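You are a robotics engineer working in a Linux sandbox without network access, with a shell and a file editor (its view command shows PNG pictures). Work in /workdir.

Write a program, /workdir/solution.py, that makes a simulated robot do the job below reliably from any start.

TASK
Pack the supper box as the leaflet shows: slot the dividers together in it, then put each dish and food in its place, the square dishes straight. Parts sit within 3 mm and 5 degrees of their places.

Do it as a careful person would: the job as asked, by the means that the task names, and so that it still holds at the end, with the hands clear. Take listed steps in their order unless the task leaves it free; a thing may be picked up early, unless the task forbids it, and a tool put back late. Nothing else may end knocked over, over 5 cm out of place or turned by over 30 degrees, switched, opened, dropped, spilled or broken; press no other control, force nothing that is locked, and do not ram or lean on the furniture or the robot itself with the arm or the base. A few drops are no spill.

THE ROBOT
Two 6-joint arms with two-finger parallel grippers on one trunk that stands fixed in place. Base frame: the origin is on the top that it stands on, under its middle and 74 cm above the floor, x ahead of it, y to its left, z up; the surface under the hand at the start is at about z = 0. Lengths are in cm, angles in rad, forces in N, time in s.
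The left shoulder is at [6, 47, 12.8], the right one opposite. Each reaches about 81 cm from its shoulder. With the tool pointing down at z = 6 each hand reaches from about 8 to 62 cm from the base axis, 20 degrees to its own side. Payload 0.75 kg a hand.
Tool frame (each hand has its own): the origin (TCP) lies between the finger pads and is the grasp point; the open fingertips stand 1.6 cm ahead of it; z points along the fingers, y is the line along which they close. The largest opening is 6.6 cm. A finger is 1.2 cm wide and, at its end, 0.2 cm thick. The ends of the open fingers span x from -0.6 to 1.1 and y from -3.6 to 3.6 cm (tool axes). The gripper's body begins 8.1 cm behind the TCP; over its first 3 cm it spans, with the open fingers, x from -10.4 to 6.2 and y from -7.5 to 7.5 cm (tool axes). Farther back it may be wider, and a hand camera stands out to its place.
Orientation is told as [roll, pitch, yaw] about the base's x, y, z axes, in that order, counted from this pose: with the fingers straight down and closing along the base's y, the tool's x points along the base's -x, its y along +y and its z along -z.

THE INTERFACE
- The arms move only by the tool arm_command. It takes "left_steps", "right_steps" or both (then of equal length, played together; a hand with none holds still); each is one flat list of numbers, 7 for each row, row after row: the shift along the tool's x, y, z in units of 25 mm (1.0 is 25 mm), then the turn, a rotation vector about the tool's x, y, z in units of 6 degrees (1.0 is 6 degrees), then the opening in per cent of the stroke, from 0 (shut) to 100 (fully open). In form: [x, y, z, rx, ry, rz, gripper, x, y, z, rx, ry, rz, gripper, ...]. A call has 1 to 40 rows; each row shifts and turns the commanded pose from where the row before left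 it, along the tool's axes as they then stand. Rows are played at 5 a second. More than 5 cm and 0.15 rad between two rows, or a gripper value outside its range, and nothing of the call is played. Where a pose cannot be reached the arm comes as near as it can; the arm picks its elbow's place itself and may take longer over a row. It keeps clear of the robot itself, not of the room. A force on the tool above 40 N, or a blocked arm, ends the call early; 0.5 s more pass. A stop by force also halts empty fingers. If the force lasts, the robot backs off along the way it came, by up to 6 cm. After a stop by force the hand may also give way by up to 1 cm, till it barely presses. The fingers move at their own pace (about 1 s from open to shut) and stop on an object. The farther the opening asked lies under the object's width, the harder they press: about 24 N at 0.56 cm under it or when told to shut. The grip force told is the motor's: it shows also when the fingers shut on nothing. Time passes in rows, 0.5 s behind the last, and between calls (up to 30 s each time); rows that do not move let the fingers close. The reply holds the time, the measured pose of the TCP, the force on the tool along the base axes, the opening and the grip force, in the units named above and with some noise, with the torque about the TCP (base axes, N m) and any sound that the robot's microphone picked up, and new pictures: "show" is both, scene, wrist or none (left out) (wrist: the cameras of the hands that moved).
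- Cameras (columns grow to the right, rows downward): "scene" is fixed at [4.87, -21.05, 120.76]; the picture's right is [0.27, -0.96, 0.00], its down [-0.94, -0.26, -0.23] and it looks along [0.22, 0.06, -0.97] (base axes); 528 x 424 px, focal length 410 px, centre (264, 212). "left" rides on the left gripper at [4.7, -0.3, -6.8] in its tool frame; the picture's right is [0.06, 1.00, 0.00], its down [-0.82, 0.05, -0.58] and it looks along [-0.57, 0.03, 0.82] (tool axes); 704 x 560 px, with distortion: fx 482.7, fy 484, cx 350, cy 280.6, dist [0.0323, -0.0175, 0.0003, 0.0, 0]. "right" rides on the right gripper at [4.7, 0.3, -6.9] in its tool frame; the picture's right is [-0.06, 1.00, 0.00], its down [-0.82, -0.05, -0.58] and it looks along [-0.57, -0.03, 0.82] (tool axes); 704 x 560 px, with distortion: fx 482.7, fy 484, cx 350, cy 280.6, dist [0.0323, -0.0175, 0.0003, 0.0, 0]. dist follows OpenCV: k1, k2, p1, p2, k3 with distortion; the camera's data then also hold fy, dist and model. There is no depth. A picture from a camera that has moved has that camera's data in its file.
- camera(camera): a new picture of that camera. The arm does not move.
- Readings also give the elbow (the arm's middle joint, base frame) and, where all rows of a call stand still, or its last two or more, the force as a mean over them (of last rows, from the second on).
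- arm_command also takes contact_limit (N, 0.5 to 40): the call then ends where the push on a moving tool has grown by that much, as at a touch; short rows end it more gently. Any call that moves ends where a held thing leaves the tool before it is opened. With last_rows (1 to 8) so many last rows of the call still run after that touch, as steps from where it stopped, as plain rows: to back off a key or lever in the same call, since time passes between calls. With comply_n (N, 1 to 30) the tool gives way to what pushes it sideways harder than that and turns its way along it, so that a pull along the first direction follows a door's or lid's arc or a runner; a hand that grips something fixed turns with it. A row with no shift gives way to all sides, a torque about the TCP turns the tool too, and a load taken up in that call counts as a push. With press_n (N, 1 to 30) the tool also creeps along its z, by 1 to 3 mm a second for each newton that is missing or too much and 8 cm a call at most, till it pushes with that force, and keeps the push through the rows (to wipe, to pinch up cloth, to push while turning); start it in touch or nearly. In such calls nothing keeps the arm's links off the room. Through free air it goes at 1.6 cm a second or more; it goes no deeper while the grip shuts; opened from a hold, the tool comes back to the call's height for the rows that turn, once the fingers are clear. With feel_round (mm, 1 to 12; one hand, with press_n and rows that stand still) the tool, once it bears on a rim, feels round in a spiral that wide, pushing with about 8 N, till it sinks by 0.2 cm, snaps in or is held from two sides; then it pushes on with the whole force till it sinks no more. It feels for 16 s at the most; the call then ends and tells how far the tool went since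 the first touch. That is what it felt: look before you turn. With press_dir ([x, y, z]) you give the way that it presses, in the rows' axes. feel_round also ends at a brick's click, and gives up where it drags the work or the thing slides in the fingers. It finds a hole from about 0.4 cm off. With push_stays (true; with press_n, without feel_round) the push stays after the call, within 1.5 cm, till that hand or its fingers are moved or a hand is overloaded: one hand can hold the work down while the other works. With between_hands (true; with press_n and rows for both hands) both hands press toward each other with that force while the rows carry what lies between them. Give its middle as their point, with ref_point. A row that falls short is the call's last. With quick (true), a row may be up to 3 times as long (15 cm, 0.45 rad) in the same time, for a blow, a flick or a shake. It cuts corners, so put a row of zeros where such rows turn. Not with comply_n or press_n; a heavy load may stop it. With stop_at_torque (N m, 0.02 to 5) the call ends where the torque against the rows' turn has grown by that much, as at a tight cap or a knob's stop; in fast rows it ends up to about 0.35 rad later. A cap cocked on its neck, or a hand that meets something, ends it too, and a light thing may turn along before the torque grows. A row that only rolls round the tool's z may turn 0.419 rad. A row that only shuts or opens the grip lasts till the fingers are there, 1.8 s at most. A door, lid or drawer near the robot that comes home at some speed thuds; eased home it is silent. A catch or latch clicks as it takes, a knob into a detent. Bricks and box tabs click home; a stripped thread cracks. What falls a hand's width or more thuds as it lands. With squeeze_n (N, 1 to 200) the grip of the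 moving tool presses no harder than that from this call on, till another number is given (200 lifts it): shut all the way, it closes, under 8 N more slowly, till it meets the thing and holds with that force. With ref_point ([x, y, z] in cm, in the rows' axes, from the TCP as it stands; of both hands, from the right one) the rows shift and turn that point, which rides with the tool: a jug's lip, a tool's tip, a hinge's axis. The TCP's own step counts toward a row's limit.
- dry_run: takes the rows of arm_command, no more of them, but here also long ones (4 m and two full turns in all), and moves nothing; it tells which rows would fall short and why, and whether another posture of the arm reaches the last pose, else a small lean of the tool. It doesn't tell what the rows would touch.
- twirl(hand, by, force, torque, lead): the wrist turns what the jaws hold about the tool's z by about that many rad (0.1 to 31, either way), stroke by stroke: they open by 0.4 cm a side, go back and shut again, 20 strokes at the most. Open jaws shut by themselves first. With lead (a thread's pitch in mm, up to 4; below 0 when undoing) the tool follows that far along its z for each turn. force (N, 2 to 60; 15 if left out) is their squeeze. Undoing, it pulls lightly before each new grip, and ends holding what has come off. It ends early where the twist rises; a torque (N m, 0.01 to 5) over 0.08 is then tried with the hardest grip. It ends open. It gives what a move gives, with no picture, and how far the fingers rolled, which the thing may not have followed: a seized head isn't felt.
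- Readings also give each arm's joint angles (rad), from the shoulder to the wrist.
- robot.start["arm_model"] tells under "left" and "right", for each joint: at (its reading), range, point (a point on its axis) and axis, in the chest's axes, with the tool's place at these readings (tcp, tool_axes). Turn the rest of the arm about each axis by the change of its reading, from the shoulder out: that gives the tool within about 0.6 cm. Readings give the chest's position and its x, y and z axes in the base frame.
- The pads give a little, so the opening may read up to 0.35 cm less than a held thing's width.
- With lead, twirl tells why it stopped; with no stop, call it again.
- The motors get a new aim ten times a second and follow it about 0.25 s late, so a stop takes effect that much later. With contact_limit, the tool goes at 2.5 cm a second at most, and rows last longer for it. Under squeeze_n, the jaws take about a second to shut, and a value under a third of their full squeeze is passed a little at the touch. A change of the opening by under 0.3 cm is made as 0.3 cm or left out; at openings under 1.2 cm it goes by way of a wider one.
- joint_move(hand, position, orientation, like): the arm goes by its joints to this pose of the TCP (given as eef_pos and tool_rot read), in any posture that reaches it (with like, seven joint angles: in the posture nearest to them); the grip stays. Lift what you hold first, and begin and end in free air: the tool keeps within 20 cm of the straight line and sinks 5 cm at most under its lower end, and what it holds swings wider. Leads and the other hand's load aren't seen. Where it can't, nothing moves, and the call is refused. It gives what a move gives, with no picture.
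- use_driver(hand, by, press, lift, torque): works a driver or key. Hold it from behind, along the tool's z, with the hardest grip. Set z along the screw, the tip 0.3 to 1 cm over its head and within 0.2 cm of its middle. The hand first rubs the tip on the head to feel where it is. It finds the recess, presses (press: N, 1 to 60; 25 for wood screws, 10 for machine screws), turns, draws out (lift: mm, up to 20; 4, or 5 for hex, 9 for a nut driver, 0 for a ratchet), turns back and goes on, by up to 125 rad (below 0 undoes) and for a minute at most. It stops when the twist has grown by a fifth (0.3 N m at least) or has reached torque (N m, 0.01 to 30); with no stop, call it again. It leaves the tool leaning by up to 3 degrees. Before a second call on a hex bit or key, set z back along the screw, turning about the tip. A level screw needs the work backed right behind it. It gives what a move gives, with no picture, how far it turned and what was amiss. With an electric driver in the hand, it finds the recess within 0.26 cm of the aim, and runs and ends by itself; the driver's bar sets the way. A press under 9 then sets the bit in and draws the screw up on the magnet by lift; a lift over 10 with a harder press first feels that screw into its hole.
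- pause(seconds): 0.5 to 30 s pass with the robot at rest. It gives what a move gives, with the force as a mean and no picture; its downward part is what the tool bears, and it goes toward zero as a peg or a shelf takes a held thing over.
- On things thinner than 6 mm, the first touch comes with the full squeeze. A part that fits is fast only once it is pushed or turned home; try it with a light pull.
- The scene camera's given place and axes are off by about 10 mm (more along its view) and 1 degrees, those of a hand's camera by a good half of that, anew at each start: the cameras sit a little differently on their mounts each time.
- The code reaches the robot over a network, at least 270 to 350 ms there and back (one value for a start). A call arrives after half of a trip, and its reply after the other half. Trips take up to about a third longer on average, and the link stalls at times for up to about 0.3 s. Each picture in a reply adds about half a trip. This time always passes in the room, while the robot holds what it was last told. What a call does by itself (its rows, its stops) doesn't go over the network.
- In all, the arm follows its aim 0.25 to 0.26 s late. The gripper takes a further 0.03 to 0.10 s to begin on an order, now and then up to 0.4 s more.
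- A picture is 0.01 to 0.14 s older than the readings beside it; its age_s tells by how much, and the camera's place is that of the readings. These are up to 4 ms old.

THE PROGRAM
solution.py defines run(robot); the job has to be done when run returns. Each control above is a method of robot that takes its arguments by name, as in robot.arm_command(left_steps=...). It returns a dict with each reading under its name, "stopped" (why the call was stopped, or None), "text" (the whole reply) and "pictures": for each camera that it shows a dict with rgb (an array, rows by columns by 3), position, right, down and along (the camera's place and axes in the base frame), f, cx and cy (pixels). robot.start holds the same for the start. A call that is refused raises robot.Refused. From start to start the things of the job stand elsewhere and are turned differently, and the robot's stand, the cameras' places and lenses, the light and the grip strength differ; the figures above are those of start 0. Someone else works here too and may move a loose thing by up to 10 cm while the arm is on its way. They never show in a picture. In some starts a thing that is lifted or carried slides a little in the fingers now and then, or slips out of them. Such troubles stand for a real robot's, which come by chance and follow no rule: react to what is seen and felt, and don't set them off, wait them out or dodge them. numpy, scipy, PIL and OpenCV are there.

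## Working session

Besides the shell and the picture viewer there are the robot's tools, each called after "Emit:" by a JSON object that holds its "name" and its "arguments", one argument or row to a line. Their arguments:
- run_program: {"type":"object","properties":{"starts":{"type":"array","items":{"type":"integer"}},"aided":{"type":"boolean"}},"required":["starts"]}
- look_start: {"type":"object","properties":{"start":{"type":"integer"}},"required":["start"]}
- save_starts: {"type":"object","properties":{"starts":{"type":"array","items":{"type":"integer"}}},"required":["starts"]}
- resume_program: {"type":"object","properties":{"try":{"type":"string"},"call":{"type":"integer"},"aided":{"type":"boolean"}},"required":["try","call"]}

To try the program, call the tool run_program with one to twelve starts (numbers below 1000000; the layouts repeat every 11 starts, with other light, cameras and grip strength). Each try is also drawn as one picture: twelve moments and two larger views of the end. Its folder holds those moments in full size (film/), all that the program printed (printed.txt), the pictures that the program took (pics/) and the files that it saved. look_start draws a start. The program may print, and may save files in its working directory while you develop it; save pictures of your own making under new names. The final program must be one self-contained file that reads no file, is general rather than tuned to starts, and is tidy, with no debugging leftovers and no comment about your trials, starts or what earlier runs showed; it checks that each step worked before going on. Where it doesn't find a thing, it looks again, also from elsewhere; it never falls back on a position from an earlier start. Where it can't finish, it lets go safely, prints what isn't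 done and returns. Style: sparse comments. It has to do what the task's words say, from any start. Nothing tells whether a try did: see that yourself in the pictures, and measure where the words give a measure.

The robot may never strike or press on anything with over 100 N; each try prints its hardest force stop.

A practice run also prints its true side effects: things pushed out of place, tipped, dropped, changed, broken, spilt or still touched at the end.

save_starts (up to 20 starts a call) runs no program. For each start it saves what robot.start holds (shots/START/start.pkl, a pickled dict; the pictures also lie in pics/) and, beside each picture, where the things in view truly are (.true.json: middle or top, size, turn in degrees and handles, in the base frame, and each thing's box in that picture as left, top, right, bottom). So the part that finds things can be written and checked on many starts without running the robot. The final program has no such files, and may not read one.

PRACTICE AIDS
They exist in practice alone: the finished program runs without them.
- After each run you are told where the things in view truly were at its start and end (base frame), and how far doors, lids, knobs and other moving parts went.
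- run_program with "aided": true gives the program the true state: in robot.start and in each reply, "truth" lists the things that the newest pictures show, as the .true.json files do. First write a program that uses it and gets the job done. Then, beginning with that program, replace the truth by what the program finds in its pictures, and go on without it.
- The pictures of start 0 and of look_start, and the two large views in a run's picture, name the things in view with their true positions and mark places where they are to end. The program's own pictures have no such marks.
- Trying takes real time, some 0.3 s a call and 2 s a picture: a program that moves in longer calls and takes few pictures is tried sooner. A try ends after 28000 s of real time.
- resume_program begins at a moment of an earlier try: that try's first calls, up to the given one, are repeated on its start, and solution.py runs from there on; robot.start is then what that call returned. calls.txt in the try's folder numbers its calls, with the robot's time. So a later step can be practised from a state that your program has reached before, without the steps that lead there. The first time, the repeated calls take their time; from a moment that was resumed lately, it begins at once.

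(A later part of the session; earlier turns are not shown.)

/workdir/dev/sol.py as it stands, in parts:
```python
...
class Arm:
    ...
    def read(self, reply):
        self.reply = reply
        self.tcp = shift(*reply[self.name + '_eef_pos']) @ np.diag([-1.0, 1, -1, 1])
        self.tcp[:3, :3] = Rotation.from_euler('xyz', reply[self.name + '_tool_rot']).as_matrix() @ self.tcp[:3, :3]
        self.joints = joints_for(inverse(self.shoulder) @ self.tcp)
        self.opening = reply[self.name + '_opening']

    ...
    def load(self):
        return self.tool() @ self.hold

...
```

Emit:
{"name": "run_program", "arguments": {
  "starts": [107,108,109,110,111,112,113,114,115,116,117]
}}

```text
start 107: the program ran to its end; ended at 1812 s after 765 calls; force stops 0; side effects: none; picture: runs/058_start107/film.png
truly, at the start (base frame, cm): lacquer supper box middle [23.1, 7.2, 2.2], turned -7.0 degrees; long divider middle [51.1, 29.6, 2.4], turned -89.0 degrees; short divider middle [42.1, 29.5, 2.4], turned -89.0 degrees; short divider middle [46.6, 29.6, 2.4], turned -89.0 degrees; little blue bowl middle [30.1, 25.1, 1.3], turned 2.0 degrees; square white dish middle [15.8, 30.5, 0.9], turned -146.0 degrees; square green dish middle [23.5, 40.2, 0.9], turned -71.0 degrees; simmered radish round middle [45.3, -29.5, 1.6], turned 108.0 degrees; grilled salmon piece middle [49.0, -6.1, 1.2], turned -166.0 degrees; rolled omelette slice middle [20.4, -15.7, 1.2], turned -51.0 degrees; moulded rice cake middle [39.8, -17.9, 3.1], turned 25.0 degrees; lidded soy pot middle [38.7, -28.6, 3.7], turned 100.0 degrees; pink bean sweet middle [20.0, -36.3, 1.6], turned -29.0 degrees; food board middle [32.4, -26.0, 0.6], turned -90.0 degrees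; divider rack middle [46.6, 29.6, 0.8], turned -89.0 degrees; leaflet middle [66.0, 7.0, 13.3], turned -90.0 degrees
truly, at the end (base frame, cm): lacquer supper box middle [23.0, 7.3, 2.2], turned -6.0 degrees; long divider middle [23.0, 7.3, 2.4], turned 174.0 degrees; short divider middle [27.5, 6.8, 2.4], turned -96.0 degrees; short divider middle [18.5, 7.8, 2.4], turned -96.0 degrees; little blue bowl middle [14.4, 12.9, 1.9], turned 105.0 degrees; square white dish middle [23.5, 11.9, 1.5], turned -96.0 degrees; square green dish middle [32.7, 10.8, 1.5], turned -97.0 degrees; simmered radish round middle [14.4, 12.9, 2.7], turned 98.0 degrees; grilled salmon piece middle [23.7, 11.9, 2.3], turned 174.0 degrees; rolled omelette slice middle [32.7, 10.8, 2.3], turned -7.0 degrees; moulded rice cake middle [13.3, 3.6, 2.5], turned 120.0 degrees; lidded soy pot middle [22.4, 2.6, 3.1], turned 101.0 degrees; pink bean sweet middle [31.7, 1.6, 2.2], turned 39.0 degrees; food board middle [32.4, -26.0, 0.6], turned -90.0 degrees; divider rack middle [46.7, 29.5, 0.8], turned -89.0 degrees; rice vinegar bottle middle [68.9, -45.0, 10.0], turned -99.0 degrees
The supper box is packed.

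start 108: the program ran to its end; ended at 1871 s after 772 calls; force stops 0; side effects: none; picture: runs/058_start108/film.png
truly, at the start (base frame, cm): lacquer supper box middle [38.1, 1.9, 2.2], turned -177.0 degrees; long divider middle [53.2, 34.9, 2.4], turned -86.0 degrees; short divider middle [44.3, 34.4, 2.4], turned -86.0 degrees; short divider middle [48.7, 34.6, 2.4], turned -86.0 degrees; little blue bowl middle [28.6, 18.2, 1.3], turned -42.0 degrees; square white dish middle [22.9, 30.3, 0.9], turned -29.0 degrees; square green dish middle [25.0, 46.6, 0.9], turned -127.0 degrees; simmered radish round middle [23.9, -37.1, 1.6], turned -108.0 degrees; grilled salmon piece middle [49.9, -16.1, 1.2], turned -88.0 degrees; rolled omelette slice middle [33.9, -19.6, 2.1], turned 43.0 degrees; moulded rice cake middle [42.9, -25.1, 3.1], turned 123.0 degrees; lidded soy pot middle [52.4, -29.3, 2.5], turned -108.0 degrees; pink bean sweet middle [31.3, -45.0, 2.8], turned -31.0 degrees; food board middle [37.4, -33.1, 0.6], turned -91.0 degrees; divider rack middle [48.7, 34.6, 0.8], turned -86.0 degrees; leaflet middle [68.2, 0.2, 13.3], turned -94.0 degrees
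truly, at the end (base frame, cm): lacquer supper box middle [38.1, 1.9, 2.2], turned -177.0 degrees; long divider middle [38.1, 1.9, 2.4], turned 3.0 degrees; short divider middle [42.7, 2.2, 2.4], turned -87.0 degrees; short divider middle [33.6, 1.7, 2.4], turned -87.0 degrees; little blue bowl middle [28.8, 6.1, 1.9], turned -48.0 degrees; square white dish middle [37.9, 6.5, 1.5], turned -177.0 degrees; square green dish middle [47.0, 7.1, 1.5], turned -86.0 degrees; simmered radish round middle [28.8, 6.0, 2.7], turned 45.0 degrees; grilled salmon piece middle [37.7, 6.6, 2.3], turned -176.0 degrees; rolled omelette slice middle [46.9, 7.2, 2.3], turned -177.0 degrees; moulded rice cake middle [29.2, -3.3, 2.5], turned 127.0 degrees; lidded soy pot middle [38.4, -2.7, 3.1], turned -24.0 degrees; pink bean sweet middle [47.4, -2.2, 2.2], turned 129.0 degrees; food board middle [37.4, -33.1, 0.6], turned -91.0 degrees; divider rack middle [48.8, 34.6, 0.8], turned -87.0 degrees
Packing the green dish: the green dish was not where it had been.
Packing the salmon: the box was not where it had been.
The supper box is packed.

start 109: the program ran to its end; ended at 2940 s after 1293 calls; force stops 0; side effects: none; picture: runs/058_start109/film.png
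truly, at the start (base frame, cm): lacquer supper box middle [31.5, -14.6, 2.2], turned -32.0 degrees; long divider middle [43.3, 16.6, 2.4], turned -105.0 degrees; short divider middle [34.6, 18.9, 2.4], turned -105.0 degrees; short divider middle [38.9, 17.7, 2.4], turned -105.0 degrees; little blue bowl middle [20.8, 6.9, 1.3], turned 92.0 degrees; square white dish middle [14.1, 25.8, 0.9], turned 133.0 degrees; square green dish middle [61.6, 13.2, 0.9], turned 110.0 degrees; simmered radish round middle [53.8, -39.3, 1.6], turned 3.0 degrees; grilled salmon piece middle [53.1, -19.1, 1.2], turned 175.0 degrees; rolled omelette slice middle [24.3, -34.1, 1.2], turned 177.0 degrees; moulded rice cake middle [29.8, -49.8, 3.1], turned -72.0 degrees; lidded soy pot middle [37.6, -45.6, 3.7], turned -126.0 degrees; pink bean sweet middle [23.8, -41.0, 1.6], turned -24.0 degrees; divider rack middle [38.9, 17.7, 0.8], turned -105.0 degrees; food board middle [38.0, -47.0, 0.6], turned -90.0 degrees; leaflet middle [67.9, -17.7, 13.3], turned -87.0 degrees
truly, at the end (base frame, cm): lacquer supper box middle [33.4, -11.8, 2.2], turned -34.0 degrees; long divider middle [33.4, -11.7, 2.4], turned -34.0 degrees; short divider middle [29.6, -9.2, 2.4], turned -124.0 degrees; short divider middle [37.2, -14.3, 2.4], turned 56.0 degrees; little blue bowl middle [38.4, -20.8, 1.9], turned -30.0 degrees; square white dish middle [30.8, -15.6, 1.5], turned 146.0 degrees; square green dish middle [23.3, -10.6, 1.5], turned 57.0 degrees; simmered radish round middle [38.5, -20.7, 2.7], turned 8.0 degrees; grilled salmon piece middle [30.9, -15.5, 2.3], turned 145.0 degrees; rolled omelette slice middle [23.2, -10.4, 2.3], turned -34.0 degrees; moulded rice cake middle [43.6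, -13.0, 2.5], turned -70.0 degrees; lidded soy pot middle [36.0, -7.9, 3.1], turned -158.0 degrees; pink bean sweet middle [28.4, -2.7, 2.2], turned -90.0 degrees; food board middle [38.0, -47.0, 0.6], turned -90.0 degrees; divider rack middle [38.9, 17.8, 0.8], turned -105.0 degrees
Packing the long divider: the long divider cannot be seen in the hand.
Packing the long divider: the box was not where it had been.
Packing the long divider: the box was not where it had been.
The supper box is packed.

start 110: the program ran to its end; ended at 1978 s after 824 calls; force stops 0; side effects: none; picture: runs/058_start110/film.png
truly, at the start (base frame, cm): lacquer supper box middle [37.7, -15.2, 2.2], turned -67.0 degrees; long divider middle [43.4, 18.2, 2.4], turned -99.0 degrees; short divider middle [34.5, 19.6, 2.4], turned -99.0 degrees; short divider middle [38.9, 18.9, 2.4], turned -99.0 degrees; little blue bowl middle [11.2, 3.5, 1.3], turned -157.0 degrees; square white dish middle [3.3, 16.6, 0.9], turned 41.0 degrees; square green dish middle [17.5, 17.6, 0.9], turned -172.0 degrees; simmered radish round middle [49.9, -35.9, 1.6], turned -104.0 degrees; grilled salmon piece middle [47.9, -42.1, 1.2], turned 10.0 degrees; rolled omelette slice middle [29.3, -63.6, 1.2], turned 0.0 degrees; moulded rice cake middle [20.5, -58.0, 1.9], turned 84.0 degrees; lidded soy pot middle [35.1, -45.0, 3.7], turned 158.0 degrees; pink bean sweet middle [42.5, -61.2, 1.6], turned -164.0 degrees; food board middle [32.4, -46.0, 0.6], turned -90.0 degrees; pickled plums jar middle [68.9, 44.0, 4.3], turned -78.0 degrees; rice seasoning jar middle [67.7, 35.0, 4.8], turned -96.0 degrees
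truly, at the end (base frame, cm): lacquer supper box middle [37.5, -14.9, 2.2], turned -67.0 degrees; long divider middle [37.5, -14.9, 2.4], turned -67.0 degrees; short divider middle [35.7, -10.7, 2.4], turned -157.0 degrees; short divider middle [39.3, -19.1, 2.4], turned 23.0 degrees; little blue bowl middle [36.8, -25.2, 1.9], turned -84.0 degrees; square white dish middle [33.3, -16.6, 1.5], turned 23.0 degrees; square green dish middle [29.6, -8.2, 1.5], turned -157.0 degrees; simmered radish round middle [36.8, -25.2, 2.7], turned 10.0 degrees; grilled salmon piece middle [33.2, -16.7, 2.3], turned 113.0 degrees; rolled omelette slice middle [29.6, -8.4, 2.3], turned 113.0 degrees; moulded rice cake middle [45.5, -21.5, 2.5], turned -120.0 degrees; lidded soy pot middle [41.8, -13.0, 3.1], turned -75.0 degrees; pink bean sweet middle [38.3, -4.6, 2.2], turned 23.0 degrees; food board middle [32.4, -46.0, 0.6], turned -90.0 degrees; divider rack middle [39.3, 18.9, 0.8], turned -99.0 degrees
The supper box is packed.

start 111: the program ran to its end; ended at 1903 s after 775 calls; force stops 0; side effects: none; picture: runs/058_start111/film.png
truly, at the start (base frame, cm): lacquer supper box middle [41.9, 1.3, 2.2], turned 91.0 degrees; long divider middle [49.5, 31.8, 2.4], turned -110.0 degrees; short divider middle [41.0, 34.9, 2.4], turned -110.0 degrees; short divider middle [45.3, 33.3, 2.4], turned -110.0 degrees; little blue bowl middle [24.4, 20.2, 1.3], turned 7.0 degrees; square white dish middle [11.6, 18.5, 0.9], turned 17.0 degrees; square green dish middle [19.0, 37.7, 0.9], turned -124.0 degrees; simmered radish round middle [41.7, -46.1, 1.6], turned 33.0 degrees; grilled salmon piece middle [26.3, -26.1, 1.2], turned 135.0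 degrees; rolled omelette slice middle [49.4, -29.5, 1.2], turned -7.0 degrees; lidded soy pot middle [33.3, -21.4, 3.7], turned 54.0 degrees; pink bean sweet middle [24.8, -34.1, 1.6], turned 8.0 degrees; divider rack middle [45.3, 33.3, 0.8], turned -110.0 degrees; food board middle [37.4, -31.0, 0.6], turned -90.0 degrees; leaflet middle [67.0, 5.3, 13.3], turned -91.0 degrees
truly, at the end (base frame, cm): lacquer supper box middle [41.9, 1.4, 2.2], turned 91.0 degrees; long divider middle [41.9, 1.4, 2.4], turned -89.0 degrees; short divider middle [41.9, 6.0, 2.4], turned 1.0 degrees; short divider middle [42.0, -3.1, 2.4], turned 1.0 degrees; little blue bowl middle [37.4, -7.9, 1.9], turned -35.0 degrees; square white dish middle [37.3, 1.4, 1.5], turned 91.0 degrees; square green dish middle [37.3, 10.5, 1.5], turned 1.0 degrees; simmered radish round middle [37.3, -7.9, 2.7], turned 96.0 degrees; grilled salmon piece middle [37.3, 1.4, 2.3], turned -88.0 degrees; rolled omelette slice middle [37.1, 10.5, 2.3], turned 91.0 degrees; moulded rice cake middle [46.6, -7.6, 2.5], turned 132.0 degrees; lidded soy pot middle [46.6, 1.5, 3.1], turned 168.0 degrees; pink bean sweet middle [46.5, 10.7, 2.2], turned 71.0 degrees; food board middle [37.4, -31.0, 0.6], turned -90.0 degrees; divider rack middle [45.4, 33.3, 0.8], turned -110.0 degrees
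Packing the salmon: the salmon was not where it had been.
The supper box is packed.

start 112: the program ran to its end; ended at 1861 s after 800 calls; force stops 0; side effects: none; picture: runs/058_start112/film.png
truly, at the start (base frame, cm): lacquer supper box middle [26.3, -14.7, 2.2], turned 177.0 degrees; long divider middle [47.5, 14.8, 2.4], turned -109.0 degrees; short divider middle [39.0, 17.7, 2.4], turned -109.0 degrees; short divider middle [43.3, 16.2, 2.4], turned -109.0 degrees; little blue bowl middle [12.7, 27.1, 1.3], turned -144.0 degrees; square white dish middle [28.1, 7.2, 0.9], turned 108.0 degrees; square green dish middle [12.4, 6.3, 0.9], turned 88.0 degrees; simmered radish round middle [20.9, -49.3, 1.6], turned -160.0 degrees; grilled salmon piece middle [49.4, -37.3, 1.2], turned 175.0 degrees; rolled omelette slice middle [45.2, -27.6, 1.2], turned -174.0 degrees; moulded rice cake middle [44.9, -55.5, 1.9], turned -159.0 degrees; lidded soy pot middle [25.7, -60.6, 1.9], turned 0.0 degrees; pink bean sweet middle [15.8, -36.0, 1.6], turned -152.0 degrees; divider rack middle [43.3, 16.2, 0.8], turned -109.0 degrees; food board middle [33.2, -44.8, 0.6], turned -91.0 degrees; leaflet middle [65.2, -13.3, 13.3], turned -93.0 degrees
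truly, at the end (base frame, cm): lacquer supper box middle [26.2, -14.3, 2.2], turned 176.0 degrees; long divider middle [26.2, -14.3, 2.4], turned 176.0 degrees; short divider middle [30.8, -14.6, 2.4], turned -94.0 degrees; short divider middle [21.7, -14.1, 2.4], turned -94.0 degrees; little blue bowl middle [17.4, -9.1, 1.9], turned 139.0 degrees; square white dish middle [26.5, -9.7, 1.5], turned 86.0 degrees; square green dish middle [35.6, -10.3, 1.5], turned 86.0 degrees; simmered radish round middle [17.3, -9.2, 2.7], turned 143.0 degrees; grilled salmon piece middle [26.5, -9.7, 2.3], turned 176.0 degrees; rolled omelette slice middle [35.7, -10.3, 2.3], turned 176.0 degrees; moulded rice cake middle [16.7, -18.4, 2.5], turned -152.0 degrees; lidded soy pot middle [25.9, -19.0, 3.1], turned 53.0 degrees; pink bean sweet middle [35.2, -19.6, 2.2], turned 3.0 degrees; food board middle [33.2, -44.8, 0.6], turned -91.0 degrees; divider rack middle [43.1, 16.3, 0.8], turned -109.0 degrees
The supper box is packed.

start 113: the program ran to its end; ended at 2308 s after 946 calls; force stops 0; side effects: none; picture: runs/058_start113/film.png
truly, at the start (base frame, cm): lacquer supper box middle [26.9, -14.2, 2.2], turned 161.0 degrees; long divider middle [52.1, 16.0, 2.4], turned -96.0 degrees; short divider middle [43.2, 17.0, 2.4], turned -96.0 degrees; short divider middle [47.6, 16.5, 2.4], turned -96.0 degrees; little blue bowl middle [50.7, -5.7, 1.3], turned -124.0 degrees; square white dish middle [14.9, 10.7, 0.9], turned 180.0 degrees; square green dish middle [21.4, 32.7, 0.9], turned -134.0 degrees; simmered radish round middle [58.8, -54.8, 1.7], turned -72.0 degrees; grilled salmon piece middle [36.2, -46.2, 2.4], turned -37.0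 degrees; rolled omelette slice middle [47.4, -63.1, 1.2], turned 33.0 degrees; moulded rice cake middle [24.6, -35.6, 1.9], turned 7.0 degrees; lidded soy pot middle [52.6, -33.9, 1.9], turned -73.0 degrees; pink bean sweet middle [48.5, -50.8, 2.8], turned 169.0 degrees; food board middle [43.5, -49.1, 0.6], turned -71.0 degrees; pickled plums jar middle [73.9, 44.0, 4.3], turned -78.0 degrees; rice seasoning jar middle [72.7, 35.0, 4.8], turned -96.0 degrees
truly, at the end (base frame, cm): lacquer supper box middle [26.8, -14.0, 2.2], turned 161.0 degrees; long divider middle [26.8, -14.0, 2.4], turned -19.0 degrees; short divider middle [22.5, -12.6, 2.4], turned -109.0 degrees; short divider middle [31.1, -15.5, 2.4], turned -109.0 degrees; little blue bowl middle [34.1, -21.4, 1.9], turned 125.0 degrees; square white dish middle [25.2, -18.4, 1.5], turned 161.0 degrees; square green dish middle [16.6, -15.4, 1.5], turned 161.0 degrees; simmered radish round middle [33.9, -21.5, 2.7], turned 173.0 degrees; grilled salmon piece middle [25.3, -18.4, 2.3], turned -19.0 degrees; rolled omelette slice middle [16.7, -15.3, 2.3], turned -19.0 degrees; moulded rice cake middle [37.1, -12.8, 2.5], turned 151.0 degrees; lidded soy pot middle [28.5, -9.6, 3.1], turned -1.0 degrees; pink bean sweet middle [19.6, -6.5, 2.2], turned 168.0 degrees; food board middle [43.5, -49.1, 0.6], turned -71.0 degrees; divider rack middle [47.7, 16.5, 0.8], turned -96.0 degrees
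Packing the white dish: the white dish was not where it had been.
The supper box is packed.

start 114: the program ran to its end; ended at 2301 s after 952 calls; force stops 0; side effects: none; picture: runs/058_start114/film.png
truly, at the start (base frame, cm): lacquer supper box middle [27.0, -10.3, 2.2], turned 160.0 degrees; long divider middle [47.2, 20.6, 2.4], turned -92.0 degrees; short divider middle [38.2, 21.0, 2.4], turned -92.0 degrees; short divider middle [42.7, 20.8, 2.4], turned -92.0 degrees; little blue bowl middle [25.8, 11.0, 1.3], turned 110.0 degrees; square green dish middle [14.3, 31.2, 0.9], turned 169.0 degrees; simmered radish round middle [16.0, -37.5, 1.6], turned -15.0 degrees; grilled salmon piece middle [36.8, -41.4, 2.4], turned -146.0 degrees; rolled omelette slice middle [35.3, -58.1, 1.2], turned -173.0 degrees; moulded rice cake middle [42.7, -50.0, 2.6], turned -168.0 degrees; lidded soy pot middle [44.9, -36.1, 2.5], turned 77.0 degrees; pink bean sweet middle [18.4, -29.4, 1.6], turned 50.0 degrees; divider rack middle [42.7, 20.8, 0.8], turned -92.0 degrees; food board middle [32.4, -41.0, 0.6], turned -90.0 degrees; leaflet middle [60.7, -11.7, 13.3], turned -86.0 degrees
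truly, at the end (base frame, cm): lacquer supper box middle [33.4, -12.9, 2.2], turned 159.0 degrees; long divider middle [33.4, -12.9, 2.4], turned -21.0 degrees; short divider middle [29.1, -11.3, 2.4], turned -111.0 degrees; short divider middle [37.7, -14.5, 2.4], turned 69.0 degrees; little blue bowl middle [40.4, -20.5, 1.9], turned 105.0 degrees; square white dish middle [31.8, -17.3, 1.5], turned -111.0 degrees; square green dish middle [23.1, -14.0, 1.5], turned 69.0 degrees; simmered radish round middle [40.3, -20.5, 2.7], turned 37.0 degrees; grilled salmon piece middle [31.8, -17.2, 2.3], turned 159.0 degrees; rolled omelette slice middle [23.2, -14.0, 2.3], turned -22.0 degrees; moulded rice cake middle [43.7, -11.9, 2.5], turned -56.0 degrees; lidded soy pot middle [35.0, -8.5, 3.1], turned -80.0 degrees; pink bean sweet middle [26.4, -5.4, 2.2], turned -10.0 degrees; food board middle [32.4, -41.0, 0.6], turned -90.0 degrees; divider rack middle [42.7, 20.8, 0.8], turned -92.0 degrees; rice seasoning jar middle [67.7, 40.0, 4.8], turned -96.0 degrees
Packing the long divider: the box was not where it had been.
The supper box is packed.

start 115: the program ran to its end; ended at 2055 s after 887 calls; force stops 0; side effects: none; picture: runs/058_start115/film.png
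truly, at the start (base frame, cm): lacquer supper box middle [30.0, -14.3, 2.2], turned -84.0 degrees; long divider middle [37.5, 15.8, 2.4], turned -107.0 degrees; short divider middle [28.9, 18.4, 2.4], turned -107.0 degrees; short divider middle [33.2, 17.1, 2.4], turned -107.0 degrees; little blue bowl middle [8.8, 6.1, 1.3], turned -67.0 degrees; square white dish middle [55.8, 8.6, 0.9], turned 78.0 degrees; square green dish middle [16.2, 19.7, 0.9], turned 14.0 degrees; grilled salmon piece middle [46.3, -20.6, 1.2], turned -51.0 degrees; rolled omelette slice middle [18.2, -33.1, 1.2], turned 30.0 degrees; moulded rice cake middle [45.9, -27.7, 1.9], turned 77.0 degrees; lidded soy pot middle [45.3, -36.4, 2.5], turned 134.0 degrees; pink bean sweet middle [18.7, -41.4, 1.6], turned -163.0 degrees; food board middle [32.4, -46.0, 0.6], turned -90.0 degrees; leaflet middle [63.4, -20.8, 13.3], turned -95.0 degrees; pickled plums jar middle [68.9, 44.0, 4.3], turned -78.0 degrees; rice seasoning jar middle [67.7, 35.0, 4.8], turned -96.0 degrees
truly, at the end (base frame, cm): lacquer supper box middle [30.0, -14.2, 2.2], turned -84.0 degrees; long divider middle [30.0, -14.2, 2.4], turned -84.0 degrees; short divider middle [29.5, -9.7, 2.4], turned -174.0 degrees; short divider middle [30.5, -18.7, 2.4], turned -174.0 degrees; little blue bowl middle [26.4, -23.8, 1.9], turned -92.0 degrees; square white dish middle [25.4, -14.7, 1.5], turned 7.0 degrees; square green dish middle [24.4, -5.7, 1.5], turned 96.0 degrees; simmered radish round middle [26.4, -23.8, 2.7], turned -132.0 degrees; grilled salmon piece middle [25.4, -14.7, 2.3], turned 97.0 degrees; rolled omelette slice middle [24.3, -5.4, 2.3], turned -84.0 degrees; moulded rice cake middle [35.6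, -22.9, 2.5], turned -96.0 degrees; lidded soy pot middle [34.6, -13.8, 3.1], turned 177.0 degrees; pink bean sweet middle [33.6, -4.4, 2.2], turned 169.0 degrees; food board middle [32.4, -46.0, 0.6], turned -90.0 degrees; divider rack middle [33.4, 17.1, 0.8], turned -107.0 degrees
The supper box is packed.

start 116: the program ran to its end; ended at 2550 s after 1080 calls; force stops 0; side effects: none; picture: runs/058_start116/film.png
truly, at the start (base frame, cm): lacquer supper box middle [35.4, -6.4, 2.2], turned -82.0 degrees; long divider middle [52.1, 21.4, 2.4], turned -80.0 degrees; short divider middle [43.3, 19.9, 2.4], turned -80.0 degrees; short divider middle [47.7, 20.6, 2.4], turned -80.0 degrees; little blue bowl middle [44.4, 36.0, 1.3], turned 21.0 degrees; square white dish middle [19.6, 14.8, 0.9], turned -82.0 degrees; square green dish middle [19.6, 33.4, 0.9], turned 29.0 degrees; simmered radish round middle [40.1, -56.7, 1.6], turned 143.0 degrees; grilled salmon piece middle [55.6, -14.4, 1.2], turned -62.0 degrees; rolled omelette slice middle [42.9, -30.6, 2.4], turned 16.0 degrees; moulded rice cake middle [21.5, -28.3, 1.9], turned 13.0 degrees; lidded soy pot middle [24.8, -51.3, 2.5], turned 36.0 degrees; pink bean sweet middle [50.0, -28.9, 1.6], turned 44.0 degrees; divider rack middle [47.7, 20.6, 0.8], turned -80.0 degrees; food board middle [37.4, -41.0, 0.6], turned -90.0 degrees; leaflet middle [70.2, -14.3, 13.3], turned -89.0 degrees
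truly, at the end (base frame, cm): lacquer supper box middle [35.4, -6.4, 2.2], turned -82.0 degrees; long divider middle [35.4, -6.4, 2.4], turned -82.0 degrees; short divider middle [34.8, -1.9, 2.4], turned 8.0 degrees; short divider middle [36.0, -10.9, 2.4], turned -172.0 degrees; little blue bowl middle [32.0, -16.2, 1.9], turned -70.0 degrees; square white dish middle [30.7, -6.9, 1.5], turned -173.0 degrees; square green dish middle [29.5, 2.1, 1.5], turned 7.0 degrees; simmered radish round middle [32.0, -16.1, 2.7], turned -128.0 degrees; grilled salmon piece middle [30.8, -6.8, 2.3], turned 97.0 degrees; rolled omelette slice middle [29.5, 2.0, 2.3], turned -82.0 degrees; moulded rice cake middle [41.3, -14.9, 2.5], turned -162.0 degrees; lidded soy pot middle [40.0, -5.7, 3.1], turned -120.0 degrees; pink bean sweet middle [38.9, 3.4, 2.2], turned -175.0 degrees; food board middle [37.4, -41.0, 0.6], turned -90.0 degrees; divider rack middle [47.7, 20.6, 0.8], turned -80.0 degrees
Packing the short divider: the box was not where it had been.
Packing the omelette: the omelette was not where it had been.
The supper box is packed.

start 117: the program ran to its end; ended at 1989 s after 782 calls; force stops 0; side effects: none; picture: runs/058_start117/film.png
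truly, at the start (base frame, cm): lacquer supper box middle [27.9, -10.2, 2.2], turned 74.0 degrees; long divider middle [50.3, 25.3, 2.4], turned -87.0 degrees; short divider middle [41.3, 24.8, 2.4], turned -87.0 degrees; short divider middle [45.8, 25.0, 2.4], turned -87.0 degrees; little blue bowl middle [50.1, -12.8, 1.3], turned -24.0 degrees; square white dish middle [67.9, 17.5, 0.9], turned 19.0 degrees; square green dish middle [14.1, 22.5, 0.9], turned 81.0 degrees; simmered radish round middle [26.1, -32.9, 1.6], turned -70.0 degrees; grilled salmon piece middle [54.5, -28.5, 1.2], turned 172.0 degrees; rolled omelette slice middle [33.8, -52.1, 2.4], turned 4.0 degrees; moulded rice cake middle [25.0, -51.9, 1.9], turned 127.0 degrees; lidded soy pot middle [51.4, -45.7, 2.5], turned -42.0 degrees; pink bean sweet middle [49.1, -36.5, 1.6], turned 12.0 degrees; food board middle [37.4, -41.0, 0.6], turned -90.0 degrees; divider rack middle [45.8, 25.0, 0.8], turned -87.0 degrees; leaflet middle [68.1, -11.1, 13.3], turned -89.0 degrees
truly, at the end (base frame, cm): lacquer supper box middle [27.8, -10.0, 2.2], turned 74.0 degrees; long divider middle [27.8, -10.0, 2.4], turned -106.0 degrees; short divider middle [29.0, -5.6, 2.4], turned 164.0 degrees; short divider middle [26.6, -14.4, 2.4], turned -16.0 degrees; little blue bowl middle [20.9, -17.7, 1.9], turned -146.0 degrees; square white dish middle [23.3, -8.7, 1.5], turned 74.0 degrees; square green dish middle [25.9, 0.1, 1.5], turned 75.0 degrees; simmered radish round middle [20.8, -17.6, 2.7], turned 5.0 degrees; grilled salmon piece middle [23.4, -8.8, 2.3], turned 74.0 degrees; rolled omelette slice middle [25.8, 0.0, 2.3], turned 74.0 degrees; moulded rice cake middle [29.8, -20.2, 2.5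], turned -137.0 degrees; lidded soy pot middle [32.2, -11.3, 3.1], turned 160.0 degrees; pink bean sweet middle [34.8, -2.4, 2.2], turned -179.0 degrees; food board middle [37.4, -41.0, 0.6], turned -90.0 degrees; divider rack middle [45.9, 25.0, 0.8], turned -87.0 degrees
Packing the short divider: the short divider cannot be seen in the hand.
Packing the radish: the radish was not where it had been.
The supper box is packed.
```

```bash
cd /workdir; ls runs | tail -12; ls runs/058_start107; cat dev/score.py; cmp solution.py w/solution_058.py && echo same
```

```text
057_start99
058_start107
058_start108
058_start109
058_start110
058_start111
058_start112
058_start113
058_start114
058_start115
058_start116
058_start117
calls.txt
film
film.png
pics
printed.txt
solution.py
import sys,glob,pickle,numpy as np
sys.path.insert(0,'/workdir/dev')
from rec import load
P={'square green dish':(9.2,4.65,1.5),'square white dish':(0,4.65,1.5),'little blue bowl':(-9.2,4.65,1.85),'rolled omelette slice':(9.2,4.65,2.33),'grilled salmon piece':(0,4.65,2.27),'simmered radish round':(-9.2,4.65,2.67),'pink bean sweet':(9.2,-4.65,2.15),'lidded soy pot':(0,-4.65,3.06),'moulded rice cake':(-9.2,-4.65,2.5)}
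def score(T):
    B=T['lacquer supper box']; best=None
    for flip in (0,180):
        a=np.radians(B['yaw']+flip); R=np.array([[np.cos(a),np.sin(a)],[-np.sin(a),np.cos(a)]])
        E=[np.hypot(*(R@(np.subtract(T[k]['centre'],B['centre'])[:2])-p[:2])) if k in T else np.nan for k,p in P.items()]
        if best is None or np.nansum(E)<np.nansum(best): best=E
    Y=[(T[k]['yaw']-B['yaw']+45)%90-45 for k in list(P)[:2]+list(P)[3:5] if k in T]
    return ' '.join('%2.0f'%(100*e) for e in best)+' | yaw '+' '.join('%2.0f'%y for y in Y)+' | dz %.1f'%max(abs(T[k]['centre'][2]-p[2]) for k,p in P.items() if k in T)+' tilt '+' '.join(str(T[k].get('tilt')) for k in P if k in T)
if __name__=='__main__':
    for d in sorted(glob.glob('/workdir/runs/%s_*'%sys.argv[1])):
        T={}
        for r in load(d+'/rec.pkl'):
            for t in r[2].get('truth') or []: T[t['name']]=t
        print(d[-7:],score(T))
same
```

```bash
cd /workdir; cat > dev/score2.py <<'E'
"""lines: start: box | long | short | short | bowl | white | green | radish | salmon | omelette | rice | pot | sweet (x y z yaw)"""
import sys,numpy as np
N='long short short bowl white green radish salmon omel rice pot sweet'.split()
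P=np.array([(0,0,2.4),(4.6,0,2.4),(-4.6,0,2.4),(-9.2,4.65,1.85),(0,4.65,1.5),(9.2,4.65,1.5),(-9.2,4.65,2.67),(0,4.65,2.27),(9.2,4.65,2.33),(-9.2,-4.65,2.5),(0,-4.65,3.06),(9.2,-4.65,2.15)])
print('      '+' '.join('%6s'%n for n in N))
for l in open(sys.argv[1]):
    if not l.strip(): continue
    s,r=l.split(':'); A=np.array([[float(v) for v in p.split()] for p in r.split('|')]); B,T=A[0],A[1:]
    def err(d):
        a=np.radians(B[3]+d); R=np.array([[np.cos(a),np.sin(a)],[-np.sin(a),np.cos(a)]]); L=(T[:,:2]-B[:2])@R.T
        if L[1,0]<L[2,0]: L[[1,2]]=L[[2,1]]
        return np.linalg.norm(L-P[:,:2],axis=1)
    f=min((0,180),key=lambda d:err(d).sum()); E=err(f)
    Y=[(T[k,3]-B[3]+45)%90-45 for k in (0,1,2,4,5)]+[(T[k,3]-B[3]+90)%180-90 for k in (7,8)]
    print(s,' ',' '.join('%6.1f'%(10*e) for e in E),' max mm %.1f'%(10*E.max()),'max yaw %d'%np.abs(Y).max(),'dz %.2f'%np.abs(T[:,2]-P[:,2]).max(),'flip',f)
E
cat > w/end058.txt <<'E'
107: 23.0 7.3 2.2 -6|23.0 7.3 2.4 174|27.5 6.8 2.4 -96|18.5 7.8 2.4 -96|14.4 12.9 1.9 105|23.5 11.9 1.5 -96|32.7 10.8 1.5 -97|14.4 12.9 2.7 98|23.7 11.9 2.3 174|32.7 10.8 2.3 -7|13.3 3.6 2.5 120|22.4 2.6 3.1 101|31.7 1.6 2.2 39
108: 38.1 1.9 2.2 -177|38.1 1.9 2.4 3|42.7 2.2 2.4 -87|33.6 1.7 2.4 -87|28.8 6.1 1.9 -48|37.9 6.5 1.5 -177|47.0 7.1 1.5 -86|28.8 6.0 2.7 45|37.7 6.6 2.3 -176|46.9 7.2 2.3 -177|29.2 -3.3 2.5 127|38.4 -2.7 3.1 -24|47.4 -2.2 2.2 129
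109: 33.4 -11.8 2.2 -34|33.4 -11.7 2.4 -34|29.6 -9.2 2.4 -124|37.2 -14.3 2.4 56|38.4 -20.8 1.9 -30|30.8 -15.6 1.5 146|23.3 -10.6 1.5 57|38.5 -20.7 2.7 8|30.9 -15.5 2.3 145|23.2 -10.4 2.3 -34|43.6 -13.0 2.5 -70|36.0 -7.9 3.1 -158|28.4 -2.7 2.2 -90
110: 37.5 -14.9 2.2 -67|37.5 -14.9 2.4 -67|35.7 -10.7 2.4 -157|39.3 -19.1 2.4 23|36.8 -25.2 1.9 -84|33.3 -16.6 1.5 23|29.6 -8.2 1.5 -157|36.8 -25.2 2.7 10|33.2 -16.7 2.3 113|29.6 -8.4 2.3 113|45.5 -21.5 2.5 -120|41.8 -13.0 3.1 -75|38.3 -4.6 2.2 23
111: 41.9 1.4 2.2 91|41.9 1.4 2.4 -89|41.9 6.0 2.4 1|42.0 -3.1 2.4 1|37.4 -7.9 1.9 -35|37.3 1.4 1.5 91|37.3 10.5 1.5 1|37.3 -7.9 2.7 96|37.3 1.4 2.3 -88|37.1 10.5 2.3 91|46.6 -7.6 2.5 132|46.6 1.5 3.1 168|46.5 10.7 2.2 71
112: 26.2 -14.3 2.2 176|26.2 -14.3 2.4 176|30.8 -14.6 2.4 -94|21.7 -14.1 2.4 -94|17.4 -9.1 1.9 139|26.5 -9.7 1.5 86|35.6 -10.3 1.5 86|17.3 -9.2 2.7 143|26.5 -9.7 2.3 176|35.7 -10.3 2.3 176|16.7 -18.4 2.5 -152|25.9 -19.0 3.1 53|35.2 -19.6 2.2 3
113: 26.8 -14.0 2.2 161|26.8 -14.0 2.4 -19|22.5 -12.6 2.4 -109|31.1 -15.5 2.4 -109|34.1 -21.4 1.9 125|25.2 -18.4 1.5 161|16.6 -15.4 1.5 161|33.9 -21.5 2.7 173|25.3 -18.4 2.3 -19|16.7 -15.3 2.3 -19|37.1 -12.8 2.5 151|28.5 -9.6 3.1 -1|19.6 -6.5 2.2 168
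114: 33.4 -12.9 2.2 159|33.4 -12.9 2.4 -21|29.1 -11.3 2.4 -111|37.7 -14.5 2.4 69|40.4 -20.5 1.9 105|31.8 -17.3 1.5 -111|23.1 -14.0 1.5 69|40.3 -20.5 2.7 37|31.8 -17.2 2.3 159|23.2 -14.0 2.3 -22|43.7 -11.9 2.5 -56|35.0 -8.5 3.1 -80|26.4 -5.4 2.2 -10
115: 30.0 -14.2 2.2 -84|30.0 -14.2 2.4 -84|29.5 -9.7 2.4 -174|30.5 -18.7 2.4 -174|26.4 -23.8 1.9 -92|25.4 -14.7 1.5 7|24.4 -5.7 1.5 96|26.4 -23.8 2.7 -132|25.4 -14.7 2.3 97|24.3 -5.4 2.3 -84|35.6 -22.9 2.5 -96|34.6 -13.8 3.1 177|33.6 -4.4 2.2 169
116: 35.4 -6.4 2.2 -82|35.4 -6.4 2.4 -82|34.8 -1.9 2.4 8|36.0 -10.9 2.4 -172|32.0 -16.2 1.9 -70|30.7 -6.9 1.5 -173|29.5 2.1 1.5 7|32.0 -16.1 2.7 -128|30.8 -6.8 2.3 97|29.5 2.0 2.3 -82|41.3 -14.9 2.5 -162|40.0 -5.7 3.1 -120|38.9 3.4 2.2 -175
117: 27.8 -10.0 2.2 74|27.8 -10.0 2.4 -106|29.0 -5.6 2.4 164|26.6 -14.4 2.4 -16|20.9 -17.7 1.9 -146|23.3 -8.7 1.5 74|25.9 0.1 1.5 75|20.8 -17.6 2.7 5|23.4 -8.8 2.3 74|25.8 0.0 2.3 74|29.8 -20.2 2.5 -137|32.2 -11.3 3.1 160|34.8 -2.4 2.2 -179
E
python3 dev/score2.py w/end058.txt
```

```text
        long  short  short   bowl  white  green radish salmon   omel   rice    pot  sweet
107      0.0    0.8    0.8    0.7    0.3    1.8    0.7    2.2    1.8    0.7    1.4    1.2  max mm 2.2 max yaw 1 dz 0.05 flip 0
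108      0.0    0.6    1.0    1.4    0.6    0.9    1.4    1.7    2.3    0.9    0.7    1.4  max mm 2.3 max yaw 1 dz 0.05 flip 180
109      1.0    0.3    0.7    0.3    0.6    1.6    1.2    1.8    1.1    0.9    0.4    1.0  max mm 1.8 max yaw 1 dz 0.05 flip 180
110      0.0    0.3    0.3    0.2    1.4    0.5    0.2    0.3    1.5    1.4    0.9    1.2  max mm 1.5 max yaw 0 dz 0.05 flip 180
111      0.0    0.8    1.0    0.2    0.9    2.1    1.1    0.9    0.2    1.6    0.5    1.1  max mm 2.1 max yaw 1 dz 0.05 flip 0
112      0.0    0.2    1.5    1.0    0.5    1.0    1.9    0.5    0.0    1.0    0.7    1.5  max mm 1.9 max yaw 0 dz 0.05 flip 180
113      0.0    1.1    0.5    1.2    0.9    0.1    1.4    0.1    1.5    2.2    1.9    1.1  max mm 2.2 max yaw 0 dz 0.05 flip 0
114      0.0    0.5    0.5    0.9    0.9    0.7    0.4    0.8    0.8    0.6    0.9    1.6  max mm 1.6 max yaw 1 dz 0.05 flip 0
115      0.0    0.8    0.8    0.7    0.3    1.6    0.7    0.3    1.8    0.4    0.9    1.8  max mm 1.8 max yaw 1 dz 0.05 flip 180
116      0.0    0.7    0.7    0.9    1.8    0.4    1.0    2.5    0.7    0.4    0.5    1.8  max mm 2.5 max yaw 1 dz 0.05 flip 180
117      0.0    0.7    0.7    1.7    0.4    0.4    0.4    1.1    1.4    1.0    0.7    0.4  max mm 1.7 max yaw 1 dz 0.05 flip 0
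```

View /workdir/runs/058_start114/film.png

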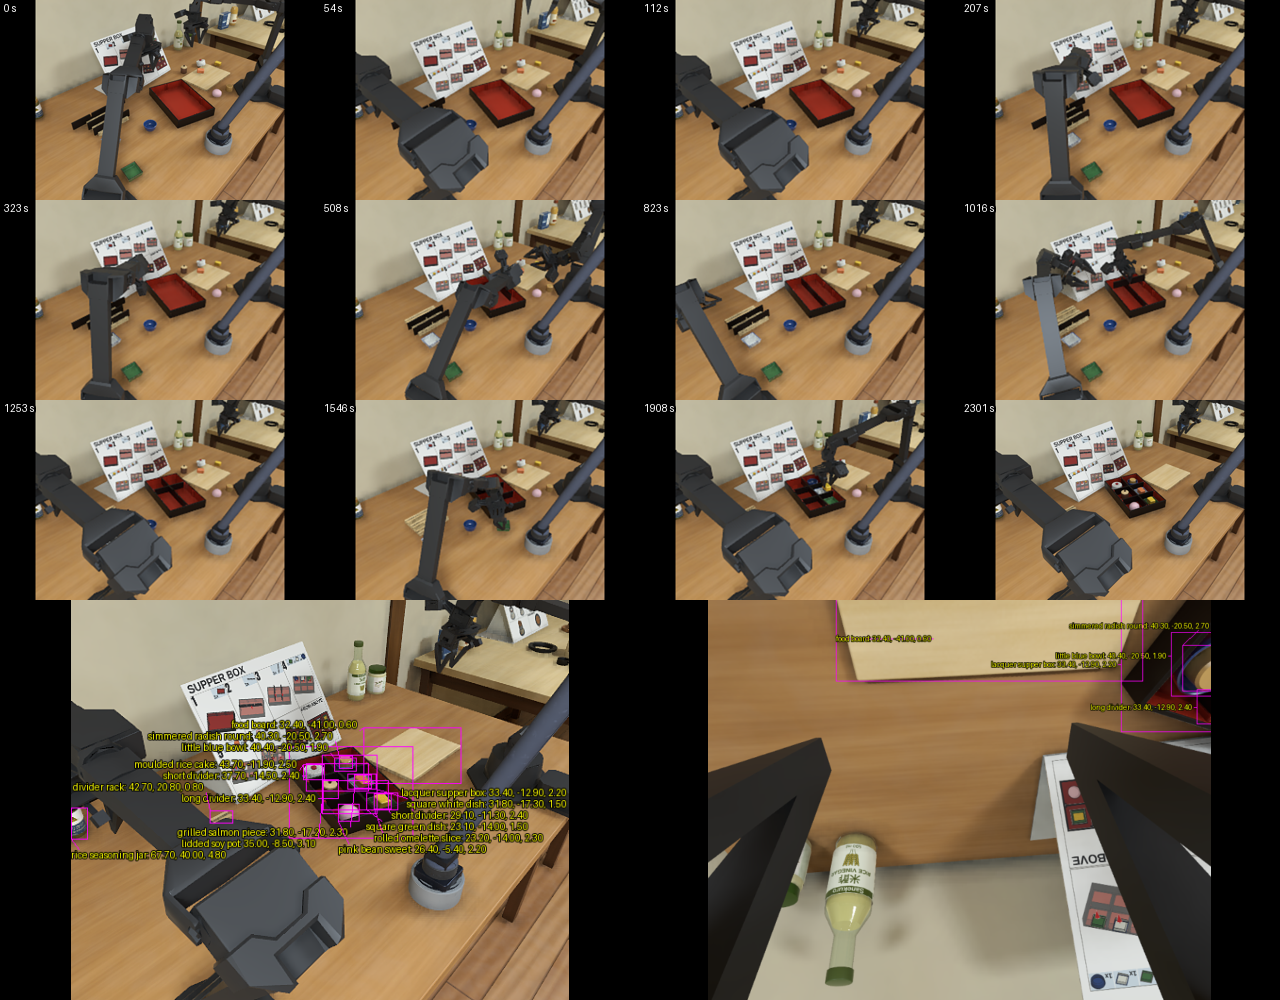

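```bash
cd /workdir; ls w | tr '\n' ' ' | head -c 5000; echo; ls runs/058_start114/pics | wc -l; ls runs/058_start114/pics | head -40 | tr '\n' ' '; ls runs/058_start114/film; ls pics | head -30; cat start0/pics/000_scene.true.json 2>/dev/null | head -c 1500
```

```text
a.jpg a.png a.txt a1.jpg a1.py a2.py a3.jpg a3.py a4.jpg a4.py a5.jpg a5.py a6.py a7.jpg a7.py a8.py b.png body.pk c.png cal1.0.pkl cal2.2.pkl col.pkl dd.py df.py df2.py df3.py df4.py div_new.py dr.py dv e1.py e10.py e11.py e12.py e13.py e14.py e15.py e16.py e17.py e18.py e19.py e2.py e20.py e21.py e22.py e23.py e24.py e25.py e26.py e27.py e3.py e4.py e5.py e6.py e7.py e8.py e9.py early.py end058.txt ex_a.pkl ex_b.pkl f.png f.txt fit6.pkl fit8.pkl fr.pkl fr0.py fr1.py fr2.py fr3.py fr4.py fr5.py ins.py ins2.py joints.py lay.py leftA.png m.jpg m6.png m8.png map_021_start2.png map_021_start9.png o0.txt o1.txt o2.txt o6.txt o8.txt oor.pk rightA.png scenesA.png scenesB.png sol_021.py solution_053.py solution_058.py solution_drop.py src_029 src_039 src_041 src_046 src_050 src_052 src_055 src_057 stiff.py t.py t1.jpg t1.py t10.py t11.py t12.py t13.py t14.py t14data.py t15.py t16.py t17.py t18.py t19.py t2.py t20.py t3.py t4.py t5.py t6.py t6data.py t7.py t8.py t9.py tplan.py tplan2.py v1.jpg v1.png v_a.py v_b.py watch_33.pkl watch_39.pkl z1.py zoom.py 
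440
000_left.json 000_left.png 000_right.json 000_right.png 000_scene.json 000_scene.png 004_left.json 004_left.png 006_left.json 006_left.png 009_left.json 009_left.png 014_right.json 014_right.png 016_right.json 016_right.png 020_right.json 020_right.png 023_right.json 023_right.png 025_right.json 025_right.png 028_right.json 028_right.png 031_right.json 031_right.png 034_right.json 034_right.png 036_right.json 036_right.png 039_right.json 039_right.png 042_right.json 042_right.png 044_right.json 044_right.png 050_right.json 050_right.png 054_left.json 054_left.png 00_0s.png
01_54s.png
02_112s.png
03_207s.png
04_323s.png
05_508s.png
06_823s.png
07_1016s.png
08_1253s.png
09_1546s.png
10_1908s.png
11_2301s.png
```

View /workdir/start0/pics/000_scene.png

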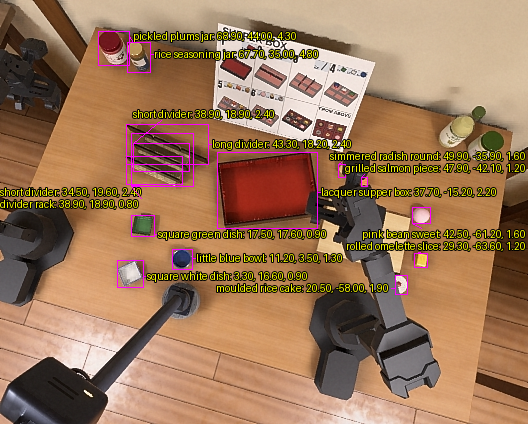

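```bash
cd /workdir; cat > w/leaf.py <<'E'
import json,glob,numpy as np,cv2
L={107:(66.0,7.0,-90),108:(68.2,0.2,-94),109:(67.9,-17.7,-87),111:(67.0,5.3,-91),112:(65.2,-13.3,-93),114:(60.7,-11.7,-86),115:(63.4,-20.8,-95),116:(70.2,-14.3,-89),117:(68.1,-11.1,-89)}
print(open(glob.glob('runs/058_start114/pics/004_left.json')[0]).read()[:600])
out=[]
for s,(x,y,a) in L.items():
    a=np.radians(a); R=np.array([[np.cos(a),-np.sin(a),0],[np.sin(a),np.cos(a),0],[0,0,1]])
    C=np.array([[-23,5.3,28.2],[23,5.3,28.2],[23,-10.6,-2],[-23,-10.6,-2]])@R.T+[x,y,0]
    best=[]
    for f in glob.glob('runs/058_start%d/pics/*_[lr]*.json'%s):
        c=json.load(open(f)); M=np.array([c['right'],c['down'],c['along']]); P=(C-c['position'])@M.T
        if P[:,2].min()<3: continue
        U=P[:,:2]/P[:,2:]*c['f']+[c['cx'],c['cy']]
        G=np.array([(1-u)*((1-v)*C[0]+v*C[3])+u*((1-v)*C[1]+v*C[2]) for u in np.linspace(.5,.95,6) for v in np.linspace(.55,.95,6)]); Q=(G-c['position'])@M.T; V=Q[:,:2]/Q[:,2:]*c['f']+[c['cx'],c['cy']]
        ins=((V>10)&(V<[694,330])).all(1).mean()
        best.append((ins**4*cv2.contourArea(cv2.convexHull(np.float32(V))),f,U))
    best.sort(key=lambda b:-b[0]); sc,f,U=best[0]; print(s,f,int(sc))
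    H=cv2.getPerspectiveTransform(np.float32(U),np.float32([[0,0],[920,0],[920,680],[0,680]]))
    out.append((sc,cv2.warpPerspective(cv2.imread(f[:-4]+'png'),H,(920,680),flags=cv2.INTER_CUBIC)))
out.sort(key=lambda b:-b[0])
cv2.imwrite('w/leaf4.jpg',np.vstack([np.hstack([o[1] for o in out[k:k+2]]) for k in (0,2)]))
E
python3 w/leaf.py
```

```text
{"position": [39.67, 14.71, 41.5], "right": [-0.9169, 0.3888, 0.0896], "down": [0.3907, 0.9205, 0.0039], "along": [-0.081, 0.0386, -0.9959], "f": 482.7, "cx": 350.0, "cy": 280.6, "fy": 484.0, "dist": [0.0323, -0.0175, 0.0003, 0.0, 0], "model": "radial", "age_s": 0.089}
107 runs/058_start107/pics/483_left.json 19326
108 runs/058_start108/pics/419_left.json 24688
109 runs/058_start109/pics/857_left.json 25742
111 runs/058_start111/pics/347_right.json 46056
112 runs/058_start112/pics/665_right.json 23723
114 runs/058_start114/pics/537_right.json 33266
115 runs/058_start115/pics/343_right.json 25703
116 runs/058_start116/pics/325_left.json 21995
117 runs/058_start117/pics/043_right.json 18655
```

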